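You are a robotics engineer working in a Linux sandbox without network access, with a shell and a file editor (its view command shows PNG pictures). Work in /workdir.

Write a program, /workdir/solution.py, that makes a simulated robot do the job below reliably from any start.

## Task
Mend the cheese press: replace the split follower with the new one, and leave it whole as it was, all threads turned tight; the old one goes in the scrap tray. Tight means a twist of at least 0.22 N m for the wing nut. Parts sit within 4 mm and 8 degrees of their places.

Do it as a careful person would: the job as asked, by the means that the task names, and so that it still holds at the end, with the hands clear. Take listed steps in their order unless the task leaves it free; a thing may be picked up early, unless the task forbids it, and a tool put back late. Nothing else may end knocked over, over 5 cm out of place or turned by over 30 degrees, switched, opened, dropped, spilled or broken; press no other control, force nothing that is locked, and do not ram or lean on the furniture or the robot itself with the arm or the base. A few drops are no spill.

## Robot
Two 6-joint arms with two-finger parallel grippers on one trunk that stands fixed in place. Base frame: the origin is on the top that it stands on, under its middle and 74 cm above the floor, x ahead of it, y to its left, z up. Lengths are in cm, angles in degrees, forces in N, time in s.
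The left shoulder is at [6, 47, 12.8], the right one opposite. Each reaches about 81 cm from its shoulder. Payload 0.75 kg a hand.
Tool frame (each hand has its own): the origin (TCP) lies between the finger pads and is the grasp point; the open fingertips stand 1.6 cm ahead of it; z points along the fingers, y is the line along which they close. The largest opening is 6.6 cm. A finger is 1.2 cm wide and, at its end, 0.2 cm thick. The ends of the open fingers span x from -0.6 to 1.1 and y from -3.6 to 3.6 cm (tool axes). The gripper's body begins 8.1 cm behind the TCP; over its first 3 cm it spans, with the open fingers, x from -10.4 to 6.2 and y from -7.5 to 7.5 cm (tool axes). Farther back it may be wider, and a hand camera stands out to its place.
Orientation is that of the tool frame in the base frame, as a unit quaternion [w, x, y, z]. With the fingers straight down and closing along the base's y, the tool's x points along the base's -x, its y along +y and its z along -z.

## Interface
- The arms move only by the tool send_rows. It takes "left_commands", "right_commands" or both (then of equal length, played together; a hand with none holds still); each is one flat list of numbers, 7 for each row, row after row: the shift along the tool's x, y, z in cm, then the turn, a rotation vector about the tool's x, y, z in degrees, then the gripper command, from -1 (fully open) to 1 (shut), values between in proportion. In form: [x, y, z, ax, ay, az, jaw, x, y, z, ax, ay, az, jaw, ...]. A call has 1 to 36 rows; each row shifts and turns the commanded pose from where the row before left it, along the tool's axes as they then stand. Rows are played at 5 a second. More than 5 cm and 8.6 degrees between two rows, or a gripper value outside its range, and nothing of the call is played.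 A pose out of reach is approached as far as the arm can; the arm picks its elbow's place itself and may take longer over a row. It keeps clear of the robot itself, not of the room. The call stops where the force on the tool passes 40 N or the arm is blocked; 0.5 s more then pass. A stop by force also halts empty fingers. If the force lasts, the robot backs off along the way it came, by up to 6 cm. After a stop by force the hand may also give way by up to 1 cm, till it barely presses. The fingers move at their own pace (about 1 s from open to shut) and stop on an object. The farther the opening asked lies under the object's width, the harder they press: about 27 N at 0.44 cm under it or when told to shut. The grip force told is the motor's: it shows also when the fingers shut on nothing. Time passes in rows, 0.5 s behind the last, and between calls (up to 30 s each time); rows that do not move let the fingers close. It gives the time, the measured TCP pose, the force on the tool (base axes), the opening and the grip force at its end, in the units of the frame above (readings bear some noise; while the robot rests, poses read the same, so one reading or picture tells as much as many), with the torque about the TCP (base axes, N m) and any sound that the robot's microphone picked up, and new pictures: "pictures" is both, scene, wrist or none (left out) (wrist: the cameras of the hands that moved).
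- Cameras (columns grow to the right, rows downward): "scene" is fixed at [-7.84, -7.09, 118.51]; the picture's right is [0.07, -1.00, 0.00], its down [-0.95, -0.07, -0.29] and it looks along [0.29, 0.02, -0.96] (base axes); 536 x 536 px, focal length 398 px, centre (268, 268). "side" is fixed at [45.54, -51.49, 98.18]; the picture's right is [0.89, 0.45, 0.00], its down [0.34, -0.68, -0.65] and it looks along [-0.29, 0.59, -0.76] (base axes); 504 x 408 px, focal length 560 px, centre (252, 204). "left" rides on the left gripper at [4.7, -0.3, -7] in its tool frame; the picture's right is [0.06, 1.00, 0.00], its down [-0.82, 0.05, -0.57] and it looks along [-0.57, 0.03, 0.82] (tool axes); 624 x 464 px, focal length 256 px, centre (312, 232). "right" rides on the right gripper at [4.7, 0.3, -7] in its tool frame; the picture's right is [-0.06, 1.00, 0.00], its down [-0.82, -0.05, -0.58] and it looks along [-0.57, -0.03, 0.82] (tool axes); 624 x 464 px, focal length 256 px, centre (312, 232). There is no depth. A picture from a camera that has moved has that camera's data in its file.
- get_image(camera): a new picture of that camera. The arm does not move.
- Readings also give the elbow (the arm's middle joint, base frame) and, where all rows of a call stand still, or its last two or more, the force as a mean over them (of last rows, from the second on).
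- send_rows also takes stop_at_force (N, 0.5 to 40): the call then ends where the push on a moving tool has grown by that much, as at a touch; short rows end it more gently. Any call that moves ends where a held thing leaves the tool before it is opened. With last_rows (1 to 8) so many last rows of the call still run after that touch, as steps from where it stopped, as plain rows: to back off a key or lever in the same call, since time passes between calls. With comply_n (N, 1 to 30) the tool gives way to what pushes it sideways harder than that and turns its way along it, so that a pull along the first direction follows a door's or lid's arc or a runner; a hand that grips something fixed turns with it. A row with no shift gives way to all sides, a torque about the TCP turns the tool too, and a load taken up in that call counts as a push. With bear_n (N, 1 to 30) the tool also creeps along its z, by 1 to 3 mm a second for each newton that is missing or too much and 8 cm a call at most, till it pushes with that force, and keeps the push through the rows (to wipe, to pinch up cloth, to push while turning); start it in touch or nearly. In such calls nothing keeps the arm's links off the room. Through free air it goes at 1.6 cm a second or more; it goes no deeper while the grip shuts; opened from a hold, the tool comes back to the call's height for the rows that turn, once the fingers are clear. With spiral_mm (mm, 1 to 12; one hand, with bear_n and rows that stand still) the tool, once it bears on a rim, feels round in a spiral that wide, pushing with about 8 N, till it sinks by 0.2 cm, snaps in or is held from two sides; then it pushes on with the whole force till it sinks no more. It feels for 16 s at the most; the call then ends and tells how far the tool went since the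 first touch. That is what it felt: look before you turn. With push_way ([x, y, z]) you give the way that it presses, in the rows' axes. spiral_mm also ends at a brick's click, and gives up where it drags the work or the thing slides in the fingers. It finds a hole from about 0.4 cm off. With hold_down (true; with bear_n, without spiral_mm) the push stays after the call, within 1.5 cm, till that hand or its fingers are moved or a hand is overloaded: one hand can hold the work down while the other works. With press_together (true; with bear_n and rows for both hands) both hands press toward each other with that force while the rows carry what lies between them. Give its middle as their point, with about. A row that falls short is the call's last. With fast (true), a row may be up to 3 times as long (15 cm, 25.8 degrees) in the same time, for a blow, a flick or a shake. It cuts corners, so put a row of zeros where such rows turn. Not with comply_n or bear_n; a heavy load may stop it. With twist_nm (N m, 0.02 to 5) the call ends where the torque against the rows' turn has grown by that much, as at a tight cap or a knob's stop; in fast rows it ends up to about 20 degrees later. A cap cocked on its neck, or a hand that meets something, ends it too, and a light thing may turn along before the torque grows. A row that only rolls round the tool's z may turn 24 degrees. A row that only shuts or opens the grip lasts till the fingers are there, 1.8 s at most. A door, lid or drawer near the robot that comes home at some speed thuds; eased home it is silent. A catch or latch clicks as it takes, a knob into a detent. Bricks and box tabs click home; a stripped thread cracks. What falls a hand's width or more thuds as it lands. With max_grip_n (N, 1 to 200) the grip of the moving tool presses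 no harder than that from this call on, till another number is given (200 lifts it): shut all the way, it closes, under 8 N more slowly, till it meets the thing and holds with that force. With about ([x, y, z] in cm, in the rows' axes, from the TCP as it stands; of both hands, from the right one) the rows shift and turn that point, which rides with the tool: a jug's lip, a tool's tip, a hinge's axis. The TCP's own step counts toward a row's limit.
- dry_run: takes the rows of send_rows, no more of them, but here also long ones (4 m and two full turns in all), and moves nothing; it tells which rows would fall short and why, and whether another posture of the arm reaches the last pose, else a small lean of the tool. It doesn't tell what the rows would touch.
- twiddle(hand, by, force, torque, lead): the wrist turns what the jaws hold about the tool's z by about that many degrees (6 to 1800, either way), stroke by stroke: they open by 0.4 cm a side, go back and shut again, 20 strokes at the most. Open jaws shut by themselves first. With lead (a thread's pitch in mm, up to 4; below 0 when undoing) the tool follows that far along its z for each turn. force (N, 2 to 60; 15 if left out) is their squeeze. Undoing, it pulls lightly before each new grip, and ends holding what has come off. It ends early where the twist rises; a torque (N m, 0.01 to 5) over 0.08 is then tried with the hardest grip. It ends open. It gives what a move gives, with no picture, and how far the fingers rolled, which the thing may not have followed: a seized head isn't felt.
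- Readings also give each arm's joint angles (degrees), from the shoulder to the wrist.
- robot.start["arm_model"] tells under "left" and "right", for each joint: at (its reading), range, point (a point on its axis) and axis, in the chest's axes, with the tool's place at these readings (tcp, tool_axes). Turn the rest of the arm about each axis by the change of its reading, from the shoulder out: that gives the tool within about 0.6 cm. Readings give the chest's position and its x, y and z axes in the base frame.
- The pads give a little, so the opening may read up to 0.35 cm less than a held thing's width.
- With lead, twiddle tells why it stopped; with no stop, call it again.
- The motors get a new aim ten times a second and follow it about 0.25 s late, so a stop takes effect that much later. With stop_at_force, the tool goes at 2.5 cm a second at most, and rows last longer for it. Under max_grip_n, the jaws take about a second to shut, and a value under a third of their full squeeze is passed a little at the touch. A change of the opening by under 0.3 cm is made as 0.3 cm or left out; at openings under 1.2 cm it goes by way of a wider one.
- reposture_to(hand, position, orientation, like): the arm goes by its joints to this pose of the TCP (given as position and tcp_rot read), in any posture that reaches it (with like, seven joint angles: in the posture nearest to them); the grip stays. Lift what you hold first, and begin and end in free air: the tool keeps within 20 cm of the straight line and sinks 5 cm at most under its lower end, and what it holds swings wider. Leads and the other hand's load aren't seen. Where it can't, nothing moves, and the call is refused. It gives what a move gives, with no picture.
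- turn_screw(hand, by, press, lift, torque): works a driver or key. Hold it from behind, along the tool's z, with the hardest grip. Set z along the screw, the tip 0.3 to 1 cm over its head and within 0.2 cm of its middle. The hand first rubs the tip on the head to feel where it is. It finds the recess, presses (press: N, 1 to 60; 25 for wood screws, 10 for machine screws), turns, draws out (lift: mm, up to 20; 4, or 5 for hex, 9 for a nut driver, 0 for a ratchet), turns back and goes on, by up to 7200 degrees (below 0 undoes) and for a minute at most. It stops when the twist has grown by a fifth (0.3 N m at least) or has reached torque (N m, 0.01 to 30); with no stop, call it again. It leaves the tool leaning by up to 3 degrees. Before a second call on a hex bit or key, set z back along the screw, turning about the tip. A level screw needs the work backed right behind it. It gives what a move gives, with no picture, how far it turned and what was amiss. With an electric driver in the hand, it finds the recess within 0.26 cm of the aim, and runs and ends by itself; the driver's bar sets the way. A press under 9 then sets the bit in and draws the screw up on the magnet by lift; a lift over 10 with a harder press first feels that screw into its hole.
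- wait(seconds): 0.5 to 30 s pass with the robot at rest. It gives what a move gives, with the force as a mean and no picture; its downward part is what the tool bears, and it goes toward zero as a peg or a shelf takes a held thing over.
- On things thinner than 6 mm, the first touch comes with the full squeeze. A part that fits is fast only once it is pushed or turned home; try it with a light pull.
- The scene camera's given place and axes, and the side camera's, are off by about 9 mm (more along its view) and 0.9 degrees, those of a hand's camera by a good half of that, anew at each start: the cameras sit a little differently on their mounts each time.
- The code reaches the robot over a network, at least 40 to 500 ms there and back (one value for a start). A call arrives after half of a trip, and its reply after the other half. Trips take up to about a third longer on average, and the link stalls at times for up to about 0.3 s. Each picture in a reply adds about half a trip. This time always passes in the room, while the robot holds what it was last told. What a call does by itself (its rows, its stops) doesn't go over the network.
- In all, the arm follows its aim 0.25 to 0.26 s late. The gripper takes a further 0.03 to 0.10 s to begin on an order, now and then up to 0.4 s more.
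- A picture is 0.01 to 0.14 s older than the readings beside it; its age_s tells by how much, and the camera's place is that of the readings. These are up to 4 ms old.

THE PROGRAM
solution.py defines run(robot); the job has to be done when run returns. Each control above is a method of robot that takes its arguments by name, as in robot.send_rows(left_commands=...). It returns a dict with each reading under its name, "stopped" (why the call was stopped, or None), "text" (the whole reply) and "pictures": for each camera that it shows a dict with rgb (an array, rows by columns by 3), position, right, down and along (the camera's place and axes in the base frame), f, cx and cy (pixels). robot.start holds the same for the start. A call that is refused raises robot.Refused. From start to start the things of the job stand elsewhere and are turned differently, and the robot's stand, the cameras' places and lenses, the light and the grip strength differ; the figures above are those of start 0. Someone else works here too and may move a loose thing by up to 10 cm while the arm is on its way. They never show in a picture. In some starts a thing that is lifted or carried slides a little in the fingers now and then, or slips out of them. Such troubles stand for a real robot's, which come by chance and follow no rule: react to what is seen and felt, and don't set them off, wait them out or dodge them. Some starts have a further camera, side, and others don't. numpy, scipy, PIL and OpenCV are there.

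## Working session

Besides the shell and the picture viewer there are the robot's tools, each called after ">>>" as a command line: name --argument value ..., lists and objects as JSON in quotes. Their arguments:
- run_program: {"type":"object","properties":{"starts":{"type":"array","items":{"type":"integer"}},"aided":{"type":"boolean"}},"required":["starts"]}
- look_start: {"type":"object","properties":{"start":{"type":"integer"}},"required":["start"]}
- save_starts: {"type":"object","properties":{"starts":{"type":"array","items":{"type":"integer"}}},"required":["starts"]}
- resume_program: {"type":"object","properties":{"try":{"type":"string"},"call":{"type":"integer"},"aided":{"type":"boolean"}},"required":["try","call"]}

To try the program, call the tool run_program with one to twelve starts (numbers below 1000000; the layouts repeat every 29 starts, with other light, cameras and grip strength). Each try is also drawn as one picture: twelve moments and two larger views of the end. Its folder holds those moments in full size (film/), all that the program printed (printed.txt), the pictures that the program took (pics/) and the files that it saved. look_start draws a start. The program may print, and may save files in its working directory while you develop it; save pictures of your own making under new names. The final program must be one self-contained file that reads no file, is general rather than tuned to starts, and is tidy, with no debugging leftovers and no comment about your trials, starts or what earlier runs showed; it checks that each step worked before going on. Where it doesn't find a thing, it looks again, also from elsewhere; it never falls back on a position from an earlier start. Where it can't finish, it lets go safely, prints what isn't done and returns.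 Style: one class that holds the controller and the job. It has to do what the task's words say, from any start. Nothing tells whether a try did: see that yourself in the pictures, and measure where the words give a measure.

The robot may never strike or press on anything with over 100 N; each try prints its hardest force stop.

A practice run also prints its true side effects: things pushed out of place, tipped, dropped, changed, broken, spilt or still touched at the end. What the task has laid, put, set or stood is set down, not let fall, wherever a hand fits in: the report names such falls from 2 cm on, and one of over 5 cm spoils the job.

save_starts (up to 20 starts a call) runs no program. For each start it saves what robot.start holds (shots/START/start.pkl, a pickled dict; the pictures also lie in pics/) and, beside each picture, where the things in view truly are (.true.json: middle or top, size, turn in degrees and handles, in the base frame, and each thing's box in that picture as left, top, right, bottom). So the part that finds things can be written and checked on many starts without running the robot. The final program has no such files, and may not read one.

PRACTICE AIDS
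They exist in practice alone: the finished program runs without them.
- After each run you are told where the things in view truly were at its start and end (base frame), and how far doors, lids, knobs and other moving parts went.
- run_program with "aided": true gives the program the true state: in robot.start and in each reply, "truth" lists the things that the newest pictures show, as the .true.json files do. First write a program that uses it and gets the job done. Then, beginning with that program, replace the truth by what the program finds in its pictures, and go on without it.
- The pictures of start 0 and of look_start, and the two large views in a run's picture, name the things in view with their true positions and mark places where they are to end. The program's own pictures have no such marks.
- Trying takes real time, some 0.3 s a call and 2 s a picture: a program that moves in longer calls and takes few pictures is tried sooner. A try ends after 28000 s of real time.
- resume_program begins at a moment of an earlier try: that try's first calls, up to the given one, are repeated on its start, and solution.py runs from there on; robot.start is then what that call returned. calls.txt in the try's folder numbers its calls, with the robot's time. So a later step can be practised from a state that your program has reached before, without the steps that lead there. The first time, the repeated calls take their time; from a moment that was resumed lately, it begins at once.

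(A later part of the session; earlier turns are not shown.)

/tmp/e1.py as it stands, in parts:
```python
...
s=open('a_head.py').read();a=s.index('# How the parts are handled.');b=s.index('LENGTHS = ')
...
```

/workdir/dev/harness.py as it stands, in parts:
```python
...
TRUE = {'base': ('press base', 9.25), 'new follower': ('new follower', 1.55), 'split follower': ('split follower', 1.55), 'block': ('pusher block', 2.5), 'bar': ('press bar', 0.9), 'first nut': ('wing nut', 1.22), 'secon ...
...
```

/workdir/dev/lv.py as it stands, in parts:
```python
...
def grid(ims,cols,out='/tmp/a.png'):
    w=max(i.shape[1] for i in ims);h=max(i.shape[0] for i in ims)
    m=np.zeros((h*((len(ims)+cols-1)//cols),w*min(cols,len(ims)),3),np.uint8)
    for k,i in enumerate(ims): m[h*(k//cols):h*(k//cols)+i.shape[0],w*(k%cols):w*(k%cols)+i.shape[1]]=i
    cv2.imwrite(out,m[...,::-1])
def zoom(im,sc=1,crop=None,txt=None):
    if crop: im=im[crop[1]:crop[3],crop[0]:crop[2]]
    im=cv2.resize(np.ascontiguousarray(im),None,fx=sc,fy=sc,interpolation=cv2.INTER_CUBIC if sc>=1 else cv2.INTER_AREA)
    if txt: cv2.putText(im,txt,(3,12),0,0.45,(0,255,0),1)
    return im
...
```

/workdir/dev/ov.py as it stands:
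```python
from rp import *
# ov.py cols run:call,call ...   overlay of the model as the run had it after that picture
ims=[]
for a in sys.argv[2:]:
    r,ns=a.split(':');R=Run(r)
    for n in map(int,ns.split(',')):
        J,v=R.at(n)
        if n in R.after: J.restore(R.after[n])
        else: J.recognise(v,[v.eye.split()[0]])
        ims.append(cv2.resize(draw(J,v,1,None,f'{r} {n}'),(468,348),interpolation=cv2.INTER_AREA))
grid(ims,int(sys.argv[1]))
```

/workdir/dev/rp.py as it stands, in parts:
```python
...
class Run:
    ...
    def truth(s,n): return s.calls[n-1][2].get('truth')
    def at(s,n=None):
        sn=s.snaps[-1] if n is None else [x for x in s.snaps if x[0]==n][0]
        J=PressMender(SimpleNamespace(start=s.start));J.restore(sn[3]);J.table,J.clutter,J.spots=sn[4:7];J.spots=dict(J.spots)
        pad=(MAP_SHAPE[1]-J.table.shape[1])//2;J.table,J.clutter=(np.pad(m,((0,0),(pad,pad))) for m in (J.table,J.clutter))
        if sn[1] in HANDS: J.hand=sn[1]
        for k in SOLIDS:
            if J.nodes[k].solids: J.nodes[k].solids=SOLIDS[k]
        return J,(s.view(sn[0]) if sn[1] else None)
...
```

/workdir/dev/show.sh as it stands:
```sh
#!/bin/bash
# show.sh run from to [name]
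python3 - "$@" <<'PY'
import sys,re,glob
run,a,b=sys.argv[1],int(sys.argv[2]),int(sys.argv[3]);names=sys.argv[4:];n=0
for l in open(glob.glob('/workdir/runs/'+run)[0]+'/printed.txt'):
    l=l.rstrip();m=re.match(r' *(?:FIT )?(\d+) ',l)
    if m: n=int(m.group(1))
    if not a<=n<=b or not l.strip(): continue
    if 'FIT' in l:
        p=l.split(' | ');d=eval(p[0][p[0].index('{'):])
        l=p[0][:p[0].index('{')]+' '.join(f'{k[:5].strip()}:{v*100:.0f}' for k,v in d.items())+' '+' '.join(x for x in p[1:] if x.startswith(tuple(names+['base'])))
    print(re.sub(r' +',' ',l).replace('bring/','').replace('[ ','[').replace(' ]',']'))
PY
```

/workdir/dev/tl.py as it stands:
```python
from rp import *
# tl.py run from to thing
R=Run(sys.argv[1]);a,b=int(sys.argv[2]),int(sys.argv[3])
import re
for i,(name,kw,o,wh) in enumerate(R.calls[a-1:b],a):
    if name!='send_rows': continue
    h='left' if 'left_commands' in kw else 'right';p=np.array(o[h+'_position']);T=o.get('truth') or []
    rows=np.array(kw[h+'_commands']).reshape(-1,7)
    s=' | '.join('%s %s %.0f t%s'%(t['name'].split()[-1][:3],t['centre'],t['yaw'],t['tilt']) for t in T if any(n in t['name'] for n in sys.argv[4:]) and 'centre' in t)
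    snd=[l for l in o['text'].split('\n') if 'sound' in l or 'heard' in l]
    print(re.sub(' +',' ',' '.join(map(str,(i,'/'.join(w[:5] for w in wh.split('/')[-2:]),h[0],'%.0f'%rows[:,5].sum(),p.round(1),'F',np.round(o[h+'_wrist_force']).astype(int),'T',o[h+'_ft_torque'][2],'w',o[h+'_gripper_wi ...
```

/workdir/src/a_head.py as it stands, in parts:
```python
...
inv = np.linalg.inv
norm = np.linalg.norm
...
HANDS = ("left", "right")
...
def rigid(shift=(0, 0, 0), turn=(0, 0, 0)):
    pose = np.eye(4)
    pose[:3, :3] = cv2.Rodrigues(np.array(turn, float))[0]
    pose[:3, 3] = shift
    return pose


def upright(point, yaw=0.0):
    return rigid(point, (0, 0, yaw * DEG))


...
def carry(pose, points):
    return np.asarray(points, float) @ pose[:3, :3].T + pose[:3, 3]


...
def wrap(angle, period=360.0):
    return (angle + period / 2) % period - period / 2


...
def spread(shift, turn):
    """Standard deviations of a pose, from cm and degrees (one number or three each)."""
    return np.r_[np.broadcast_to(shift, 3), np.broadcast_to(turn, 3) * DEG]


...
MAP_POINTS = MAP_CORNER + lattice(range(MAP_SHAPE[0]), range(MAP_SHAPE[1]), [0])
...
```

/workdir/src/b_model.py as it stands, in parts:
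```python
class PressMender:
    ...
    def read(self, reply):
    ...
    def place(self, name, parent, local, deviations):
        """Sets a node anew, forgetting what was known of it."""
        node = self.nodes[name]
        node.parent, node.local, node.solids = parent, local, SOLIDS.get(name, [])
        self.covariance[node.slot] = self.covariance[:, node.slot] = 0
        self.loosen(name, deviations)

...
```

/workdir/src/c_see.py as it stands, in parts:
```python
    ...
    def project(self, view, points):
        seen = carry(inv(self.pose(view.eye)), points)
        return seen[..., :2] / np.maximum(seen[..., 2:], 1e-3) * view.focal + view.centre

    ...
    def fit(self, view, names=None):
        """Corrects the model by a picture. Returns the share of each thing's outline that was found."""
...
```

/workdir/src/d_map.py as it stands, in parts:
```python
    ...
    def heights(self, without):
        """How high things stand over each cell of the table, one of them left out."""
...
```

```bash
cd /workdir; cat > dev/dl.sh <<'EOF'
#!/bin/bash
for d in /workdir/runs/$1; do echo "== $(basename $d)"; grep -E "^(DROP|SOUGHT|!!!!|Stopped|The press|TAKE.*tilt [0-9][0-9])" $d/printed.txt | sed -E "s/ +/ /g; s/np.float64//g; s/'leans.*'cost': [0-9]+\}//; s/'(hand|heading|lean|release)': //g; s/(\.[0-9]{2})[0-9]+/\1/g; s/Not done.*//; s/ where it should be//; s/[{}',]//g" | grep -v "slipped out" | cut -c1-170; done
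EOF
chmod +x dev/dl.sh; dev/dl.sh '018*'
```

```text
== 018_start29
DROP 96 first nut row 12 from [23.99 9.93 10.5 ] to ([23.6 10.0 1.2] tilt 0 [0.0 2.5] press [6.3 -15.9])
SOUGHT 100 | first nut [0.47 0.15 0.02] y1.7 tilt 1.7/0 None [24.11 10.13 -0. ]
DROP 202 second nut row 14 from [28.89 15.01 20.48] to ([27.0 14.3 1.2] tilt 0 [0.0 2.5] press [11.3 -13.7])
SOUGHT 206 | second nut [0.26 0.25 0.02] y0.8 tilt 1.5/0 None [27.28 14.53 -0. ]
DROP 261 block row 0 from [10.84 21.26 16.18] to ([10.6 21.1 12.7] tilt 0 [10.2 15.2] press [0.0 0.0])
SOUGHT 265 | block [ 0.33 0. -0. ] base [10.93 21.1 10.2 ]
!!!! Setback 363 the block isnt seen
SOUGHT 368 | block [ -5.19 -15.52 -0. ] None [-13.69 18.38 -0. ]
!!!! Unfinished 368 the block cant be brought to the press
Stopped as the block cant be brought to the press. 
== 018_start31
DROP 108 first nut row 1 from [22.26 -6.28 22.94] to ([21.2 -4.3 19.0] tilt 0 [17.7 20.2] press [-10.0 0.1])
SOUGHT 112 | first nut [-0.21 0.19 -0.03] y1.1 base [20.99 -4.11 17.75]
DROP 239 second nut row 14 from [18.96 28.92 13.28] to ([19.6 28.7 1.2] tilt 0 [0.0 2.5] press [22.5 -5.8])
SOUGHT 243 | second nut [-0.55 0.04 0.02] y-0.2 tilt 1.4/0 None [19.08 28.74 -0. ]
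DROP 301 block row 13 from [11.01 25.01 17.76] to ([20.5 39.9 2.4] tilt 90 [-1.0 5.8] press [33.2 -9.2])
SOUGHT 319 | block [-0.62 -0.02 0.02] tilt 90.0/90 None [21.94 41.3 2.42]
TAKE 319 block left 180 0 0  to None [ 5. 23. 0.] tilt 90
!!!! Setback 332 the left hand met something
TAKE 333 block left 180 0 0  to None [ 5. 23. 0.] tilt 90
!!!! Setback 346 the left hand met something
TAKE 347 block left 180 0 0  to None [ 5. 23. 0.] tilt 90
!!!! Setback 360 the left hand met something
TAKE 361 block left 180 0 0  to None [ 5. 23. 0.] tilt 90
!!!! Setback 374 the left hand met something
TAKE 375 block left 180 0 0  to None [ 5. 23. 0.] tilt 90
!!!! Setback 388 the left hand met something
!!!! Unfinished 388 the left hand met something
Stopped as the left hand met something. 
== 018_start33
DROP 100 first nut row 17 from [ 5.15 -20.81 3.5 ] to ([4.8 -20.9 1.2] tilt 0 [0.0 2.5] press [14.5 -13.5])
SOUGHT 104 | first nut [ 0.37 -0.16 0.02] y0.5 tilt 1.8/0 None [ 5.13 -21.06 0. ]
DROP 204 second nut row 15 from [ 6.85 15.02 8.53] to ([6.6 15.0 1.2] tilt 0 [0.0 2.5] press [-21.3 -10.5])
SOUGHT 208 | second nut [0.46 0.18 0.02] y0.5 tilt 2.5/0 None [ 7.01 15.16 -0. ]
!!!! Setback 211 the second nut isnt seen
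SOUGHT 215 | second nut [0.4 0.19 0.02] y0.2 tilt 1.6/0 None [ 8.87 20.18 -0. ]
DROP 268 block row 16 from [ 20.77 -35.31 22.48] to ([21.6 -32.9 2.5] tilt 0 [0.0 5.0] press [27.1 2.9])
SOUGHT 272 | block [ 0.36 -0.12 -0. ] None [ 21.96 -33.02 -0. ]
The press is mended.
== 018_start35
DROP 95 first nut row 15 from [31.95 9.81 12.96] to ([31.7 9.5 1.2] tilt 0 [0.0 2.5] press [-1.6 -15.8])
SOUGHT 99 | first nut [-0.03 0.28 0.02] y-0.1 tilt 2.4/0 None [31.71 9.76 -0. ]
DROP 207 second nut row 6 from [ 6.83 15.79 22.99] to ([5.2 23.7 0.8] tilt 119 [-0.6 2.2] press [1.3 14.0])
SOUGHT 213 | second nut [ 0.06 0. -0.03] y-3.5 tilt 119.9/119 None [ 5.34 22.65 1.38]
TAKE 213 second nut left 180 (14.94) (-14.94)  to None [-1. 23. 0.] tilt 120
SOUGHT 240 | second nut [0.72 0.2 0.01] y-1.0 tilt 89.2/90 None [-0.6 22.98 0.9 ]
TAKE 240 second nut left 180 31.0 -31.0  to None [-1. 23. 0.] tilt 89
!!!! Setback 263 the left hand was held up on its way
SOUGHT 263 | second nut [-0.68 -3.23 0.32] y-17.1 tilt 0.0/90 None [-0.98 22.87 0. ]
!!!! Setback 265 the left hand was held up on its way
SOUGHT 265 | second nut [-0.68 -3.23 0.32] y-17.1 tilt 0.0/90 None [-0.98 22.87 0. ]
!!!! Setback 267 the left hand was held up on its way
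SOUGHT 267 | second nut [-0.68 -3.23 0.32] y-17.1 tilt 0.0/90 None [-0.98 22.87 0. ]
!!!! Setback 269 the left hand was held up on its way
SOUGHT 269 | second nut [-0.68 -3.23 0.32] y-17.1 tilt 0.0/90 None [-0.98 22.87 0. ]
!!!! Setback 271 the left hand was held up on its way
SOUGHT 271 | second nut [-0.68 -3.23 0.32] y-17.1 tilt 0.0/90 None [-0.98 22.87 0. ]
!!!! Unfinished 271 the left hand was held up on its way
Stopped as the left hand was held up on its way. 
!!!! Setback 273 the left hand was held up on its way
== 018_start38
DROP 101 first nut row 16 from [23.92 32.24 23.14] to ([7.6 25.5 0.9] tilt 90 [-0.6 2.4] press [14.8 9.2])
SOUGHT 105 | first nut [ 0.41 -0.19 -0.1 ] y13.6 tilt 118.8/90 None [ 8.43 24.33 1.38]
TAKE 105 first nut left 180 (14.40) (-14.40)  to None [26. 32. 0.] tilt 119
!!!! Setback 124 the first nut doesnt go down into its place
SOUGHT 137 | first nut [ 0.52 -0.13 -0.02] y1.4 tilt 119.3/119 None [25.78 30.21 1.38]
TAKE 137 first nut left 180 (14.63) (-14.63)  to None [26. 32. 0.] tilt 119
SOUGHT 158 | first nut [ 0.34 -0.25 -0. ] y-0.6 tilt 90.2/90 None [25.99 32.03 0.9 ]
TAKE 158 first nut left 180 31.0 -31.0  to None [26. 32. 0.] tilt 90
!!!! Setback 178 the left hand was held up on its way
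SOUGHT 178 | first nut [ 2.92 -0.96 0.42] y26.1 tilt 0.0/119 None [26.22 31.84 0. ]
!!!! Setback 180 the left hand was held up on its way
SOUGHT 180 | first nut [ 2.92 -0.96 0.42] y26.1 tilt 0.0/119 None [26.22 31.84 0. ]
!!!! Setback 182 the left hand was held up on its way
SOUGHT 182 | first nut [ 2.92 -0.96 0.42] y26.1 tilt 0.0/119 None [26.22 31.84 0. ]
!!!! Setback 184 the left hand was held up on its way
SOUGHT 184 | first nut [ 2.92 -0.96 0.42] y26.1 tilt 0.0/119 None [26.22 31.84 0. ]
!!!! Unfinished 184 the left hand was held up on its way
Stopped as the left hand was held up on its way. 
!!!! Setback 186 the left hand was held up on its way
== 018_start40
DROP 99 first nut row 12 from [27.92 33.83 22.56] to ([27.2 31.2 1.2] tilt 0 [0.0 2.5] press [-0.7 -17.8])
SOUGHT 103 | first nut [-0.35 -0.3 0.01] y-0.8 tilt 1.9/0 None [26.88 30.89 -0.01]
DROP 206 second nut row 4 from [15.09 31.01 22.68] to ([12.1 30.3 4.2] tilt 0 [3.0 5.5] press [7.2 -4.9])
SOUGHT 210 | second nut [-0.46 -0.36 -0.08] y-1.4 tilt 1.5/0 None [11.61 29.93 2.9 ]
!!!! Unfinished 210 the second nut cant be brought to the table
Stopped as the second nut cant be brought to the table. 
== 018_start43
DROP 104 first nut row 8 from [15.4 18.57 23.28] to ([25.2 28.5 1.2] tilt 119 [-0.2 2.6] press [-36.7 4.4])
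SOUGHT 110 | first nut [-0.22 0.34 0.05] y0.1 tilt 91.4/119 None [25.96 29.58 1.27]
TAKE 110 first nut left 180 31.0 -31.0  to None [40. 34. 0.] tilt 91
!!!! Setback 116 the left hand met something
TAKE 118 first nut left 180 31.0 -31.0  to None [37. 33. 0.] tilt 96
!!!! Setback 124 the left hand met something
TAKE 126 first nut left 180 31.0 -31.0  to None [40. 34. 0.] tilt 97
!!!! Setback 129 the first nut isnt seen
SOUGHT 133 | first nut [-0.2 0.5 -0.07] y7.1 tilt 121.2/119 None [26.16 29.32 1.77]
TAKE 133 first nut left 0 (-15.62) (15.62)  to None [40. 34. 0.] tilt 121
!!!! Setback 139 the left hand met something
TAKE 141 first nut left 0 (-14.44) (14.44)  to None [40. 34. 0.] tilt 119
!!!! Setback 147 the left hand met something
!!!! Unfinished 147 the left hand met something
Stopped as the left hand met something. 
== 018_start45
DROP 97 first nut row 6 from [29.18 35.59 22.91] to ([27.4 40.7 0.9] tilt 90 [-0.6 2.4] press [20.8 -7.8])
SOUGHT 105 | first nut [ 0.16 -0.3 -0.02] y-3.0 tilt 91.5/90 None [26.79 39.46 0.92]
TAKE 105 first nut left 0 -31.0 31.0  to None [31. 39. 0.] tilt 91
!!!! Setback 113 the fingers missed the first nut
TAKE 115 first nut left 0 -31.0 31.0  to None [31. 39. 0.] tilt 91
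!!!! Setback 122 the fingers missed the first nut
TAKE 124 first nut left 0 -31.0 31.0  to None [31. 39. 0.] tilt 90
!!!! Setback 132 the fingers missed the first nut
TAKE 134 first nut left 0 -31.0 31.0  to None [31. 39. 0.] tilt 90
!!!! Setback 141 the fingers missed the first nut
TAKE 143 first nut left 0 -31.0 31.0  to None [31. 39. 0.] tilt 90
!!!! Setback 146 the first nut isnt seen
!!!! Unfinished 146 the first nut isnt seen
Stopped as the first nut isnt seen. 
!!!! Setback 149 the left hand was held up on its way
== 018_start47
DROP 105 first nut row 15 from [31.45 36.18 23.15] to ([37.3 17.0 0.8] tilt 90 [-0.8 2.5] press [-5.8 -13.5])
SOUGHT 113 | first nut [ 2.24 -7.93 -7.21] y62.3 tilt 118.7/0 None [22.89 22.21 11.58]
TAKE 113 first nut left 180 (14.36) (-14.36)  to None [31. 41. 0.] tilt 119
!!!! Setback 116 the first nut isnt seen
SOUGHT 120 | first nut [ 0.62 0.4 -0.02] y41.9 tilt 119.6/90 None [38.25 16.39 1.38]
TAKE 120 first nut left 180 (14.82) (-14.82)  to None [31. 41. 0.] tilt 120
!!!! Setback 123 the first nut isnt seen
SOUGHT 127 | first nut [0.12 0.37 0.09] y-1.6 tilt 89.9/90 None [37.95 18.47 0.89]
TAKE 127 first nut left 180 0 0  to None [31. 41. 0.] tilt 90
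SOUGHT 150 | first nut [-0.16 0.35 -0.12] y1.5 tilt 118.6/90 None [30.85 40.79 1.37]
TAKE 150 first nut left 180 (14.30) (-14.30)  to None [31. 41. 0.] tilt 119
SOUGHT 172 | first nut [-0.08 0.32 -0.04] y1.8 tilt 120.1/119 None [29.81 42.07 1.37]
TAKE 172 first nut left 180 (15.06) (-15.06)  to None [31. 41. 0.] tilt 120
SOUGHT 194 | first nut [-0.08 0.34 0.02] y-0.6 tilt 88.8/90 None [30.74 40.46 0.9 ]
TAKE 194 first nut left 180 31.0 -31.0  to None [31. 41. 0.] tilt 89
!!!! Setback 217 the left hand was held up on its way
SOUGHT 217 | first nut [ 2.25 -1.29 0.42] y-25.1 tilt 0.0/119 None [31.25 40.81 0. ]
!!!! Setback 219 the left hand was held up on its way
SOUGHT 219 | first nut [ 2.25 -1.29 0.42] y-25.1 tilt 0.0/119 None [31.25 40.81 0. ]
!!!! Setback 221 the left hand was held up on its way
SOUGHT 221 | first nut [ 2.25 -1.29 0.42] y-25.1 tilt 0.0/119 None [31.25 40.81 0. ]
!!!! Unfinished 221 the left hand was held up on its way
Stopped as the left hand was held up on its way. 
!!!! Setback 223 the left hand was held up on its way
== 018_start51
DROP 96 first nut row 7 from [23.48 17.99 22.9 ] to ([47.4 -62.3 -72.8] tilt 0 [-74.0 -71.5] press [-17.6 -94.1])
SOUGHT 108 | first nut [ 6.35 2.64 -6.78] y-15.8 None [ 8.86 23.43 10.2 ]
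!!!! Setback 111 the first nut isnt seen
SOUGHT 121 | first nut [ 0.05 -4.14 -14.52] y-15.6 tilt 119.0/0 None [ 2.24 17.68 4.27]
!!!! Unfinished 121 the first nut cant be brought to the table
Stopped as the first nut cant be brought to the table. 
== 018_start53
DROP 100 first nut row 0 from [14.84 13.98 23.01] to ([15.1 14.0 19.0] tilt 0 [17.7 20.2] press [-10.0 -0.1])
SOUGHT 104 | first nut [-0.13 0.02 -0.03] y-0.6 base [14.97 14.02 17.75]
!!!! Setback 127 the base isnt seen
SOUGHT 130 | base [-0.36 -0.06 -0.05] y0.6 None [10.54 23.24 0. ]
DROP 247 second nut row 15 from [21.23 40.26 22.7 ] to ([20.1 38.2 1.2] tilt 0 [0.0 2.5] press [9.9 -14.5])
SOUGHT 251 | second nut [-0.3 0.18 0.02] y-0.4 tilt 1.3/0 None [19.81 38.41 -0. ]
DROP 302 block row 10 from [19.79 37.92 14.03] to ([22.1 25.9 2.4] tilt 90 [-0.2 5.0] press [-2.2 -11.3])
SOUGHT 306 | block [-0.1 0.11 0.02] tilt 90.0/90 None [22.01 28.51 2.42]
!!!! Unfinished 306 the block cant be brought to the table
Stopped as the block cant be brought to the table. 
== 018_start59
DROP 101 first nut row 12 from [24.93 30.79 22.91] to ([24.5 29.6 1.2] tilt 0 [0.0 2.5] press [17.6 -5.8])
SOUGHT 105 | first nut [ 0.22 -0.19 0.02] y0.2 tilt 3.6/0 None [24.8 29.41 0. ]
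DROP 208 second nut row 9 from [30.22 19.23 23.06] to ([29.6 13.9 1.2] tilt 0 [0.0 2.5] press [1.7 -10.1])
SOUGHT 212 | second nut [ 0.24 -0.15 -0.03] y2.7 tilt 2.4/0 None [29.87 13.71 -0.04]
!!!! Unfinished 212 the second nut cant be brought to the table
Stopped as the second nut cant be brought to the table. 
```

```bash
cd /workdir/dev; cat > ds2.py <<'EOF'
"""real disturbances in all logged runs"""
from rp import *
import re
seen=set()
for d in sorted(glob.glob('/workdir/runs/0*'),reverse=True):
    if not glob.glob(d+'/log.pkl'): continue
    try: R=Run(d.split('/')[-1])
    except Exception: continue
    st=int(R.name.split('start')[-1]);txt=open(d+'/printed.txt').read();drops=[int(x) for x in re.findall(r'^DROP (\d+)',txt,re.M)]
    for n,name in re.findall(r'Setback (\d+) the (.*?) slipped',txt):
        n=int(n)
        if n in drops: continue
        c=R.calls[n-1];g=lambda k:[(t['centre'],t['tilt']) for t in R.truth(k) or [] if t['name']==TRUE[name][0]]
        h='left' if 'left_commands' in c[1] else 'right'
        print('SLIP',R.name,n,name,c[3] if len(c)>3 else '','hand',c[2][h+'_position'],'before',g(n-1),'after',g(min(n+3,len(R.calls))))
    prev=None
    for n,c in enumerate(R.calls,1):
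        T=c[2].get('truth')
        if c[0]!='send_rows' or not T: continue
        if prev and len(prev)==len(T):
            for a,b in zip(prev,T):
                pa,pb=(np.array(t.get('centre',t.get('top'))) for t in (a,b))
                if a['name']==b['name'] and norm(pa-pb)>1.5 and abs(pa[2]-pb[2])<.15 and not a.get('tilt') and (pa[2]<3 or 'base' in a['name']) and min(c[2][h+'_gripper_width'] for h in HANDS)>4.2 and a['name']!='scrap tray' and (st,a['name']) not in seen:
                    seen.add((st,a['name']));B=[t for t in T if t['name']=='press base']
                    if not B: continue
                    P=inv(upright(B[0]['centre'],B[0]['yaw']))
                    print('MOVE',R.name,n,a['name'],'%.1f'%norm(pa-pb),'turn',wrap(b['yaw']-a['yaw']),'press xy',carry(P,pa)[:2].round(),carry(P,pb)[:2].round(),c[3][-28:] if len(c)>3 else '')
        prev=T
EOF
python3 ds2.py | sort
```

```text
MOVE 008_start0 165 press base 3.4 turn -18.0 press xy [ 1. -3.] [0. 0.] unscrew/wind_back/roll
MOVE 012_start29 297 press bar 8.8 turn 0.0 press xy [22. 11.] [24. 19.] bring/take/move
MOVE 013_start34 528 wing nut 5.6 turn -8.0 press xy [ 6. 25.] [ 1. 27.] bring/take/move
MOVE 013_start41 293 pusher block 7.9 turn 0.0 press xy [21. -5.] [ 17. -12.] bring/take/move
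MOVE 015_start38 267 new follower 8.2 turn 0.0 press xy [-24.  -9.] [-32.  -5.] bring/take/move
MOVE 016_start56 272 new follower 9.4 turn 2.0 press xy [-24. -10.] [-33. -11.] bring/take/move
MOVE 017_start34 302 new follower 5.9 turn 3.0 press xy [-35. -28.] [-30. -30.] take/reach/travel/dropping
MOVE 018_start29 362 pusher block 5.9 turn 0.0 press xy [-7. 15.] [-11.  20.] bring/take/move/dropping
SLIP 012_start38 207 block bring/take/rise/move hand [17.16, 10.32, 17.81] before [([16.5, 10.5, 12.7], 0)] after [([16.4, 10.5, 12.7], 0)]
SLIP 013_start32 413 bar bring/put/reach/travel hand [27.51, 35.76, 21.28] before [([27.6, 36.2, 2.8], 0)] after [([30.7, 36.1, 1.6], 90)]
SLIP 013_start38 248 split follower bring/put/reach/travel hand [16.25, 4.59, 23.07] before [([16.5, 10.5, 14.2], 0)] after [([16.5, 10.7, 10.5], 0)]
SLIP 016_start42 271 split follower bring/put/reach/travel hand [23.43, -7.16, 10.1] before [([28.4, 4.9, 3.0], 0)] after [([25.9, -1.9, 2.2], 8)]
SLIP 016_start54 294 new follower bring/put/reach/travel hand [20.19, -6.05, 8.65] before [([21.8, -18.6, 3.1], 1)] after [([20.6, -9.8, 1.6], 0)]Traceback (most recent call last):
  File "/workdir/dev/ds2.py", line 18, in <module>
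    T=c[2].get('truth')
      ^^^^^^^^
AttributeError: 'str' object has no attribute 'get'
```

```bash
cd /workdir/dev; cat > ds3.py <<'EOF'
from rp import *
tot=defaultdict(int);N=0
for d in sorted(glob.glob('/workdir/runs/01[2-68]*')):
    if not glob.glob(d+'/log.pkl'): continue
    R=Run(d.split('/')[-1]);cur=None;out=[];N+=1
    for n,c in enumerate(R.calls,1):
        if c[0]!='send_rows': continue
        o=c[2];h='left' if 'left_commands' in c[1] else 'right';T=o.get('truth') or []
        if c[1][h+'_commands'][-1]==1 and o[h+'_gripper_width']>1 and 'stroke' not in c[3]:
            w,x,y,z=o[h+'_tcp_rot'];P=rigid(o[h+'_position'],Rotation.from_quat([x,y,z,w]).as_rotvec());wd=o[h+'_gripper_width']
            ts=[t for t in T if t['name'] in (('pusher block',) if wd>4 else ('press bar',) if wd>2.6 else ('wing nut','new follower','split follower'))]
            if not ts: continue
            t=min(ts,key=lambda t:norm(t['centre']-P[:3,3]));dz=t['centre'][2]-P[2,3]
            if abs(dz)>5: continue
            if cur is None: cur=[t['name'],[]]
            cur[1].append(dz)
        elif cur:
            a=np.array(cur[1]);tot[cur[0]]+=1
            if len(a)>2 and (a[0]-a.min())>.45: out.append('%s@%d %.1f'%(cur[0][-8:],n,a[0]-a.min()))
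            cur=None
    if out: print(R.name,out)
print(N,dict(tot))
EOF
python3 ds3.py
```

```text
013_start39 ['ress bar@211 0.5']
013_start46 ['follower@277 0.5']
015_start39 ['follower@305 0.5']
016_start45 ['follower@317 0.6']
016_start59 ['er block@321 1.5']
59 {'wing nut': 211, 'press bar': 82, 'pusher block': 84, 'split follower': 67, 'new follower': 48}
```

```bash
cd /workdir/dev; ./show.sh 018_start31 301 334 block | cut -c1-190; grep SEARCH ../runs/018_start31/printed.txt | tail -22 | cut -c1-110; python3 tl.py 018_start31 301 334 'pusher block' | awk 'NR%3==0' | cut -c1-150; python3 ov.py 3 018_start31:305,319,323 018_start29:361,363,368
```

```text
301 t585 put/reach/travel/dropping l 5 [11.18 24.26 22.35] F [1.9 -7.1 4.5] Tz -0.02 w 0.0
!!!! Setback 301 the block slipped out of the fingers
DROP 301 block row 13 from [11.01 25.01 17.76] to ([20.5, 39.9, 2.4], 'tilt', 90, [-1.0, 5.8], 'press', [33.2, -9.2])
Setback: the block slipped out of the fingers.
302 t587 back_off/grip/dropping l 2 [11.19 24.27 22.35] F [1. -3. 1.1] Tz 0.01 w 6.6
303 t589 back_off/rise/move/dropping l 7 [11.04 24.28 26.39] F [0. -0.9 -2.4] Tz 0.04 w 6.6
304 t592 seek/reach/travel/dropping l 8 [11.4 29.43 29.91] F [1.2 0.8 0.9] Tz -0.07 w 6.6
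 SEARCH 305 seek/spot/find block 0.42 | block [-1.14 -27.88 4.71] tilt 0.0/90 | base [-0.31 -0.07 -0.05] y0.5
 SEARCH 305 seek/spot/find block 0.50 | block [-14.89 -27.59 0.02] tilt 90.0/90 | base [-0.31 -0.07 -0.05] y0.5
 SEARCH 305 seek/spot/find block 0.33 | block [-1.27 -28.04 4.71] tilt 179.5/90 | base [-0.31 -0.07 -0.05] y0.5
306 t600 seek/reach/travel/dropping l 11 [7.92 27.75 29.5] F [0.3 0.1 0.7] Tz 0.0 w 6.6
 SEARCH 307 seek/spot/find block 0.44 | block [-0.84 -0.9 0.1] tilt 0.0/90 | base [-0.3 -0.1 -0.05] y0.6
 SEARCH 307 seek/spot/find block 0.58 | block [-16.29 -29.87 0.02] tilt 90.0/90 | base [-0.3 -0.1 -0.05] y0.6
 SEARCH 307 seek/spot/find block 0.40 | block [1.09 -2.8 0.1] tilt 179.5/90 | base [-0.3 -0.1 -0.05] y0.6
308 t609 seek/reach/travel/dropping l 17 [14.9 27.59 29.6] F [3.1 -4.1 2.5] Tz -0.01 w 6.6
 SEARCH 309 seek/spot/find block 0.31 | block [-14.74 -26.49 0.1] tilt 0.0/90 | base [-0.27 -0.09 -0.05] y0.5
 SEARCH 309 seek/spot/find block 0.40 | block [-15.76 -30.8 0.02] tilt 90.0/90 | base [-0.27 -0.09 -0.05] y0.5
 SEARCH 309 seek/spot/find block 0.34 | block [-4.86 -29.29 3.] tilt 179.5/90 | base [-0.28 -0.09 -0.05] y0.5
310 t619 seek/reach/travel/dropping l 24 [6.47 24.59 29.61] F [-0.4 -0.5 0.4] Tz 0.0 w 6.6
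 SEARCH 311 seek/spot/find block 0.52 | block [-2.56 -1.31 0.1] tilt 0.0/90 | base [-0.34 -0.09 -0.05] y0.6
 SEARCH 311 seek/spot/find block 0.50 | block [-1.43 -0.69 0.02] tilt 90.0/90 | base [-0.34 -0.09 -0.05] y0.6
 SEARCH 311 seek/spot/find block 0.58 | block [-1.3 0.16 0.1] tilt 179.5/90 | base [-0.34 -0.09 -0.05] y0.6
312 t628 seek/reach/travel/dropping l 15 [21.11 26.1 29.64] F [-0.9 -0.8 1.2] Tz -0.04 w 6.6
 SEARCH 313 seek/spot/find block 0.31 | block [-14.31 -27.47 0.1] tilt 0.0/90 | base [-0.29 -0.09 -0.05] y0.5
 SEARCH 313 seek/spot/find block 0.28 | block [-14.15 -30.16 0.02] tilt 90.0/90 | base [-0.29 -0.09 -0.05] y0.5
 SEARCH 313 seek/spot/find block 0.23 | block [-2.36 -26.26 3.] tilt 179.5/90 | base [-0.3 -0.09 -0.05] y0.5
314 t637 seek/reach/travel/dropping l 11 [18.69 23.85 29.64] F [1.7 -6. 4.9] Tz 0.06 w 6.6
 SEARCH 315 seek/spot/find block 0.42 | block [-1.01 -1.03 0.1] tilt 0.0/90 | base [-0.31 -0.1 -0.05] y0.6
 SEARCH 315 seek/spot/find block 0.53 | block [-0.64 -0.04 0.02] tilt 90.0/90 | base [-0.31 -0.1 -0.05] y0.6
 SEARCH 315 seek/spot/find block 0.20 | block [-14.51 -39.49 0.1] tilt 179.5/90 | base [-0.31 -0.1 -0.05] y0.6
316 t647 seek/reach/travel/dropping l 17 [24.74 25.56 29.62] F [2.2 -4.2 3.2] Tz -0.01 w 6.6
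 SEARCH 317 seek/spot/find block 0.42 | block [-16.4 -38.22 0.1] tilt 0.0/90 | base [-0.33 -0.1 -0.05] y0.6
 SEARCH 317 seek/spot/find block 0.52 | block [-16.81 -38.25 0.02] tilt 90.0/90 | base [-0.33 -0.1 -0.05] y0.6
 SEARCH 317 seek/spot/find block 0.32 | block [-16.75 -38.77 0.1] tilt 179.5/90 | base [-0.33 -0.1 -0.05] y0.6
318 t659 seek/reach/travel/dropping l 24 [17.97 20.3 29.73] F [1.9 -3.5 0.9] Tz -0.03 w 6.6
 SEARCH 319 seek/spot/find block 0.58 | block [-0.27 -0.85 0.1] tilt 0.0/90 | base [-0.32 -0.11 -0.05] y0.6
 SEARCH 319 seek/spot/find block 0.77 | block [-0.62 -0.02 0.02] tilt 90.0/90 | base [-0.32 -0.11 -0.05] y0.6
 SEARCH 319 seek/spot/find block 0.46 | block [5.22 -2.17 1.91] tilt 179.5/90 | base [-0.32 -0.11 -0.05] y0.6
SOUGHT 319 | block [-0.62 -0.02 0.02] tilt 90.0/90 None [21.94 41.3 2.42]
TAKE 319 block {'hand': 'left', 'heading': 180, 'lean': 0, 'release': 0, 'leans': (31.0, -31.0), 'cost': 40} to None [5. 23. 0.] tilt 90
320 t672 take/reach/travel/dropping l 18 [20.46 39.93 10.28] F [-2. 2.2 0.1] Tz 0.05 w 6.6
 FIT 321 take bar:68 block:66 left:97 secon:77 block [-0.54 -0.06 0.02] tilt 90.0/90
322 t674 take/move/dropping l 4 [20.94 39.9 7.33] F [2.1 0.4 -1.] Tz 0.03 w 6.6
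 FIT 323 take bar:66 block:45 left:100 secon:37 block [-0.51 -0.07 0.02] tilt 90.0/90
 FIT 323 take/refit bar:66 block:45 left:100 secon:37 block [-0.51 -0.07 0.02] tilt 90.0/90
324 t676 take/settle/move/dropping l 5 [20.86 39.95 6.7] F [-0.4 0. 5.1] Tz 0.02 w 6.6
325 t676 take/settle/move/dropping l 5 [20.85 39.95 6.65] F [0.9 0.1 1.4] Tz 0.01 w 6.6
326 t678 take/settle/move/dropping l 5 [20.86 39.99 6.64] F [0.9 1. 3.8] Tz 0.05 w 6.6
327 t678 take/settle/move/dropping l 5 [20.85 39.99 6.63] F [0.6 -0.5 2.4] Tz 0.01 w 6.6
328 t679 take/settle/move/dropping l 5 [20.85 39.99 6.63] F [0.8 -0.1 1.9] Tz 0.05 w 6.6
329 t680 take/settle/move/dropping l 5 [20.85 39.99 6.62] F [0.1 -0.6 2.] Tz 0.01 w 6.6
330 t681 take/settle/move/dropping l 5 [20.84 40. 6.62] F [-0.3 -0.1 1.9] Tz -0.02 w 6.6
331 t682 take/settle/move/dropping l 5 [20.84 40. 6.61] F [-0.2 0.2 2.2] Tz 0.04 w 6.6
332 t683 take/settle/move/dropping l 5 [20.83 40. 6.61] F [-0.5 0.5 2.3] Tz 0.07 w 6.6
!!!! Setback 332 the left hand met something
Setback: the left hand met something.
333 t685 back_off/rise/move/dropping l 6 [20.86 39.96 10.58] F [-2.1 2.3 -0.9] Tz 0.02 w 6.6
TAKE 333 block {'hand': 'left', 'heading': 180, 'lean': 0, 'release': 0, 'leans': (31.0, -31.0), 'cost': 40} to None [5. 23. 0.] tilt 90
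334 t690 take/reach/travel/dropping l 5 [20.81 39.81 10.73] F [3. -1.5 2.8] Tz 0.02 w 6.6
  SEARCH 305 seek/spot/find block 0.33  | block [ -1.27 -28.04   4.71] tilt 179.5/90 | base [-0.31 -0.07 -0.05
  SEARCH 307 seek/spot/find block 0.44  | block [-0.84 -0.9   0.1 ] tilt 0.0/90 | base [-0.3  -0.1  -0.05] y0.
  SEARCH 307 seek/spot/find block 0.58  | block [-16.29 -29.87   0.02] tilt 90.0/90 | base [-0.3  -0.1  -0.05]
  SEARCH 307 seek/spot/find block 0.40  | block [ 1.09 -2.8   0.1 ] tilt 179.5/90 | base [-0.3  -0.1  -0.05] y
  SEARCH 309 seek/spot/find block 0.31  | block [-14.74 -26.49   0.1 ] tilt 0.0/90 | base [-0.27 -0.09 -0.05] 
  SEARCH 309 seek/spot/find block 0.40  | block [-15.76 -30.8    0.02] tilt 90.0/90 | base [-0.27 -0.09 -0.05]
  SEARCH 309 seek/spot/find block 0.34  | block [ -4.86 -29.29   3.  ] tilt 179.5/90 | base [-0.28 -0.09 -0.05
  SEARCH 311 seek/spot/find block 0.52  | block [-2.56 -1.31  0.1 ] tilt 0.0/90 | base [-0.34 -0.09 -0.05] y0.
  SEARCH 311 seek/spot/find block 0.50  | block [-1.43 -0.69  0.02] tilt 90.0/90 | base [-0.34 -0.09 -0.05] y0
  SEARCH 311 seek/spot/find block 0.58  | block [-1.3   0.16  0.1 ] tilt 179.5/90 | base [-0.34 -0.09 -0.05] y
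  SEARCH 313 seek/spot/find block 0.31  | block [-14.31 -27.47   0.1 ] tilt 0.0/90 | base [-0.29 -0.09 -0.05] 
  SEARCH 313 seek/spot/find block 0.28  | block [-14.15 -30.16   0.02] tilt 90.0/90 | base [-0.29 -0.09 -0.05]
  SEARCH 313 seek/spot/find block 0.23  | block [ -2.36 -26.26   3.  ] tilt 179.5/90 | base [-0.3  -0.09 -0.05
  SEARCH 315 seek/spot/find block 0.42  | block [-1.01 -1.03  0.1 ] tilt 0.0/90 | base [-0.31 -0.1  -0.05] y0.
  SEARCH 315 seek/spot/find block 0.53  | block [-0.64 -0.04  0.02] tilt 90.0/90 | base [-0.31 -0.1  -0.05] y0
  SEARCH 315 seek/spot/find block 0.20  | block [-14.51 -39.49   0.1 ] tilt 179.5/90 | base [-0.31 -0.1  -0.05
  SEARCH 317 seek/spot/find block 0.42  | block [-16.4  -38.22   0.1 ] tilt 0.0/90 | base [-0.33 -0.1  -0.05] 
  SEARCH 317 seek/spot/find block 0.52  | block [-16.81 -38.25   0.02] tilt 90.0/90 | base [-0.33 -0.1  -0.05]
  SEARCH 317 seek/spot/find block 0.32  | block [-16.75 -38.77   0.1 ] tilt 179.5/90 | base [-0.33 -0.1  -0.05
  SEARCH 319 seek/spot/find block 0.58  | block [-0.27 -0.85  0.1 ] tilt 0.0/90 | base [-0.32 -0.11 -0.05] y0.
  SEARCH 319 seek/spot/find block 0.77  | block [-0.62 -0.02  0.02] tilt 90.0/90 | base [-0.32 -0.11 -0.05] y0
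  SEARCH 319 seek/spot/find block 0.46  | block [ 5.22 -2.17  1.91] tilt 179.5/90 | base [-0.32 -0.11 -0.05] y
303 move/dropp l -0 [11. 24.3 26.4] F [0 -1 -2] T 0.04 w 6.6 | blo [20.5 39.9 2.4] 125 t90 
308 trave/dropp l 90 [14.9 27.6 29.6] F [3 -4 2] T -0.01 w 6.6 | blo [20.5 39.9 2.4] 125 t90 
314 trave/dropp l -45 [18.7 23.8 29.6] F [2 -6 5] T 0.06 w 6.6 | blo [20.5 39.9 2.4] 125 t90 
320 trave/dropp l -19 [20.5 39.9 10.3] F [-2 2 0] T 0.05 w 6.6 | blo [20.5 39.9 2.4] 125 t90 
325 move/dropp l 0 [20.8 40. 6.6] F [1 0 1] T 0.01 w 6.6 | blo [20.5 39.9 2.4] 125 t90 
328 move/dropp l 0 [20.8 40. 6.6] F [1 0 2] T 0.05 w 6.6 | blo [20.5 39.9 2.4] 125 t90 
331 move/dropp l 0 [20.8 40. 6.6] F [0 0 2] T 0.04 w 6.6 | blo [20.5 39.9 2.4] 125 t90 
334 trave/dropp l 0 [20.8 39.8 10.7] F [3 -2 3] T 0.02 w 6.6 | blo [20.5 39.9 2.4] 125 t90 
```

View /tmp/a.png

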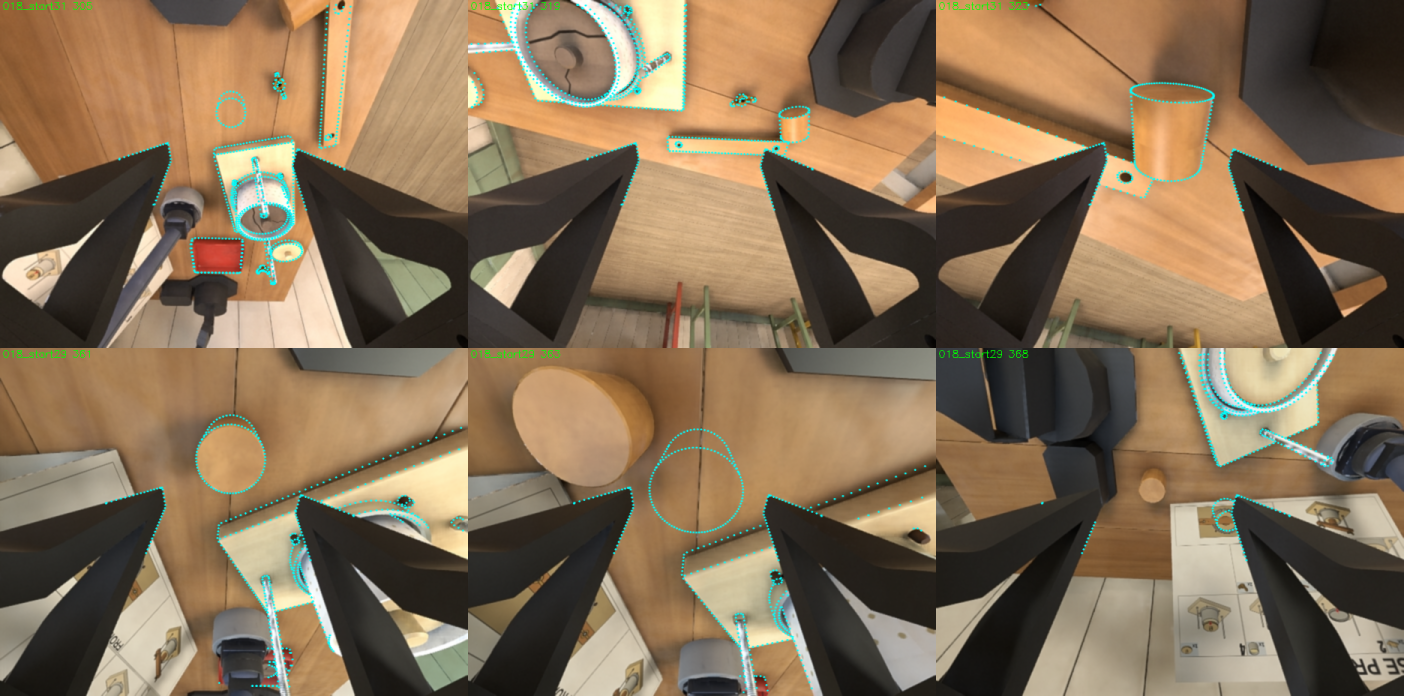

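```bash
cd /workdir/dev; grep -E "SEARCH 36[0-9]" ../runs/018_start29/printed.txt | cut -c1-120; cat > q.py <<'EOF'
from rp import *
R=Run('018_start31');print(R.calls[324][2]['text'][:400])
R=Run('018_start29');J,v=R.at(368)
H=J.heights('block');ims=[]
for n in (368,[s[0] for s in R.snaps if s[1]=='scene'][-1]):
    J,v=R.at(n);im=zoom((v.image-15).clip(0,255).astype(np.uint8),1,None,None)
    for p,h,t in zip(J.project(v,MAP_POINTS),H.ravel(),J.table.ravel()):
        if abs(p).max()<2000 and (h>1 or t): cv2.circle(im,tuple(p.round().astype(int)),1 if h>1 else 0,(255,0,0) if h==27 else (0,0,255) if h>1 else (0,255,0),-1)
    ims.append(im[:464,:536])
grid(ims,2)
J,v=R.at(368)
J.place('block',None,rigid((-8.2,34,0)),spread((1,1,.01),.02));print(J.fit(v)['block'])
EOF
python3 q.py
```

```text
  SEARCH 363 bring/take/search_nearby block 0.13  | block [ 5.78 -4.27 -0.  ] | base [ 0.4   0.11 -0.05] y1.2
  SEARCH 366 seek/spot/search_nearby block 0.16  | block [ 5.95 -1.74 -0.  ] | base [ 0.43  0.11 -0.05] y1.1
  SEARCH 366 seek/spot/find block 0.42  | block [ 0.25 -0.17 -0.  ] | base [ 0.43  0.11 -0.05] y1.1
  SEARCH 368 seek/spot/search_nearby block 0.31  | block [ 3.53 -0.91 -0.  ] | base [ 0.4   0.13 -0.05] y1.1
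  SEARCH 368 seek/spot/find block 0.45  | block [ -5.19 -15.52  -0.  ] | base [ 0.4   0.13 -0.05] y1.1
clock: 676.5
left_position: [20.85, 39.95, 6.65]
left_tcp_rot: [0.013, -0.307, 0.952, -0.005]
left_wrist_force: [0.9, 0.1, 1.4]
left_ft_torque: [0.02, 0.14, 0.01]
left_gripper_width: 6.6
left_finger_force: 0.1
left_joint angles: [25.9, -30.3, 0.0, 150.5, -0.6, 58.3, 62.0]
left_elbow: [-2.99, 51.4, 41.7]
left hand out of reach, approached as far as the arm can: row 1 (row 1: the arm would meet the 
0.5384053760261824
```

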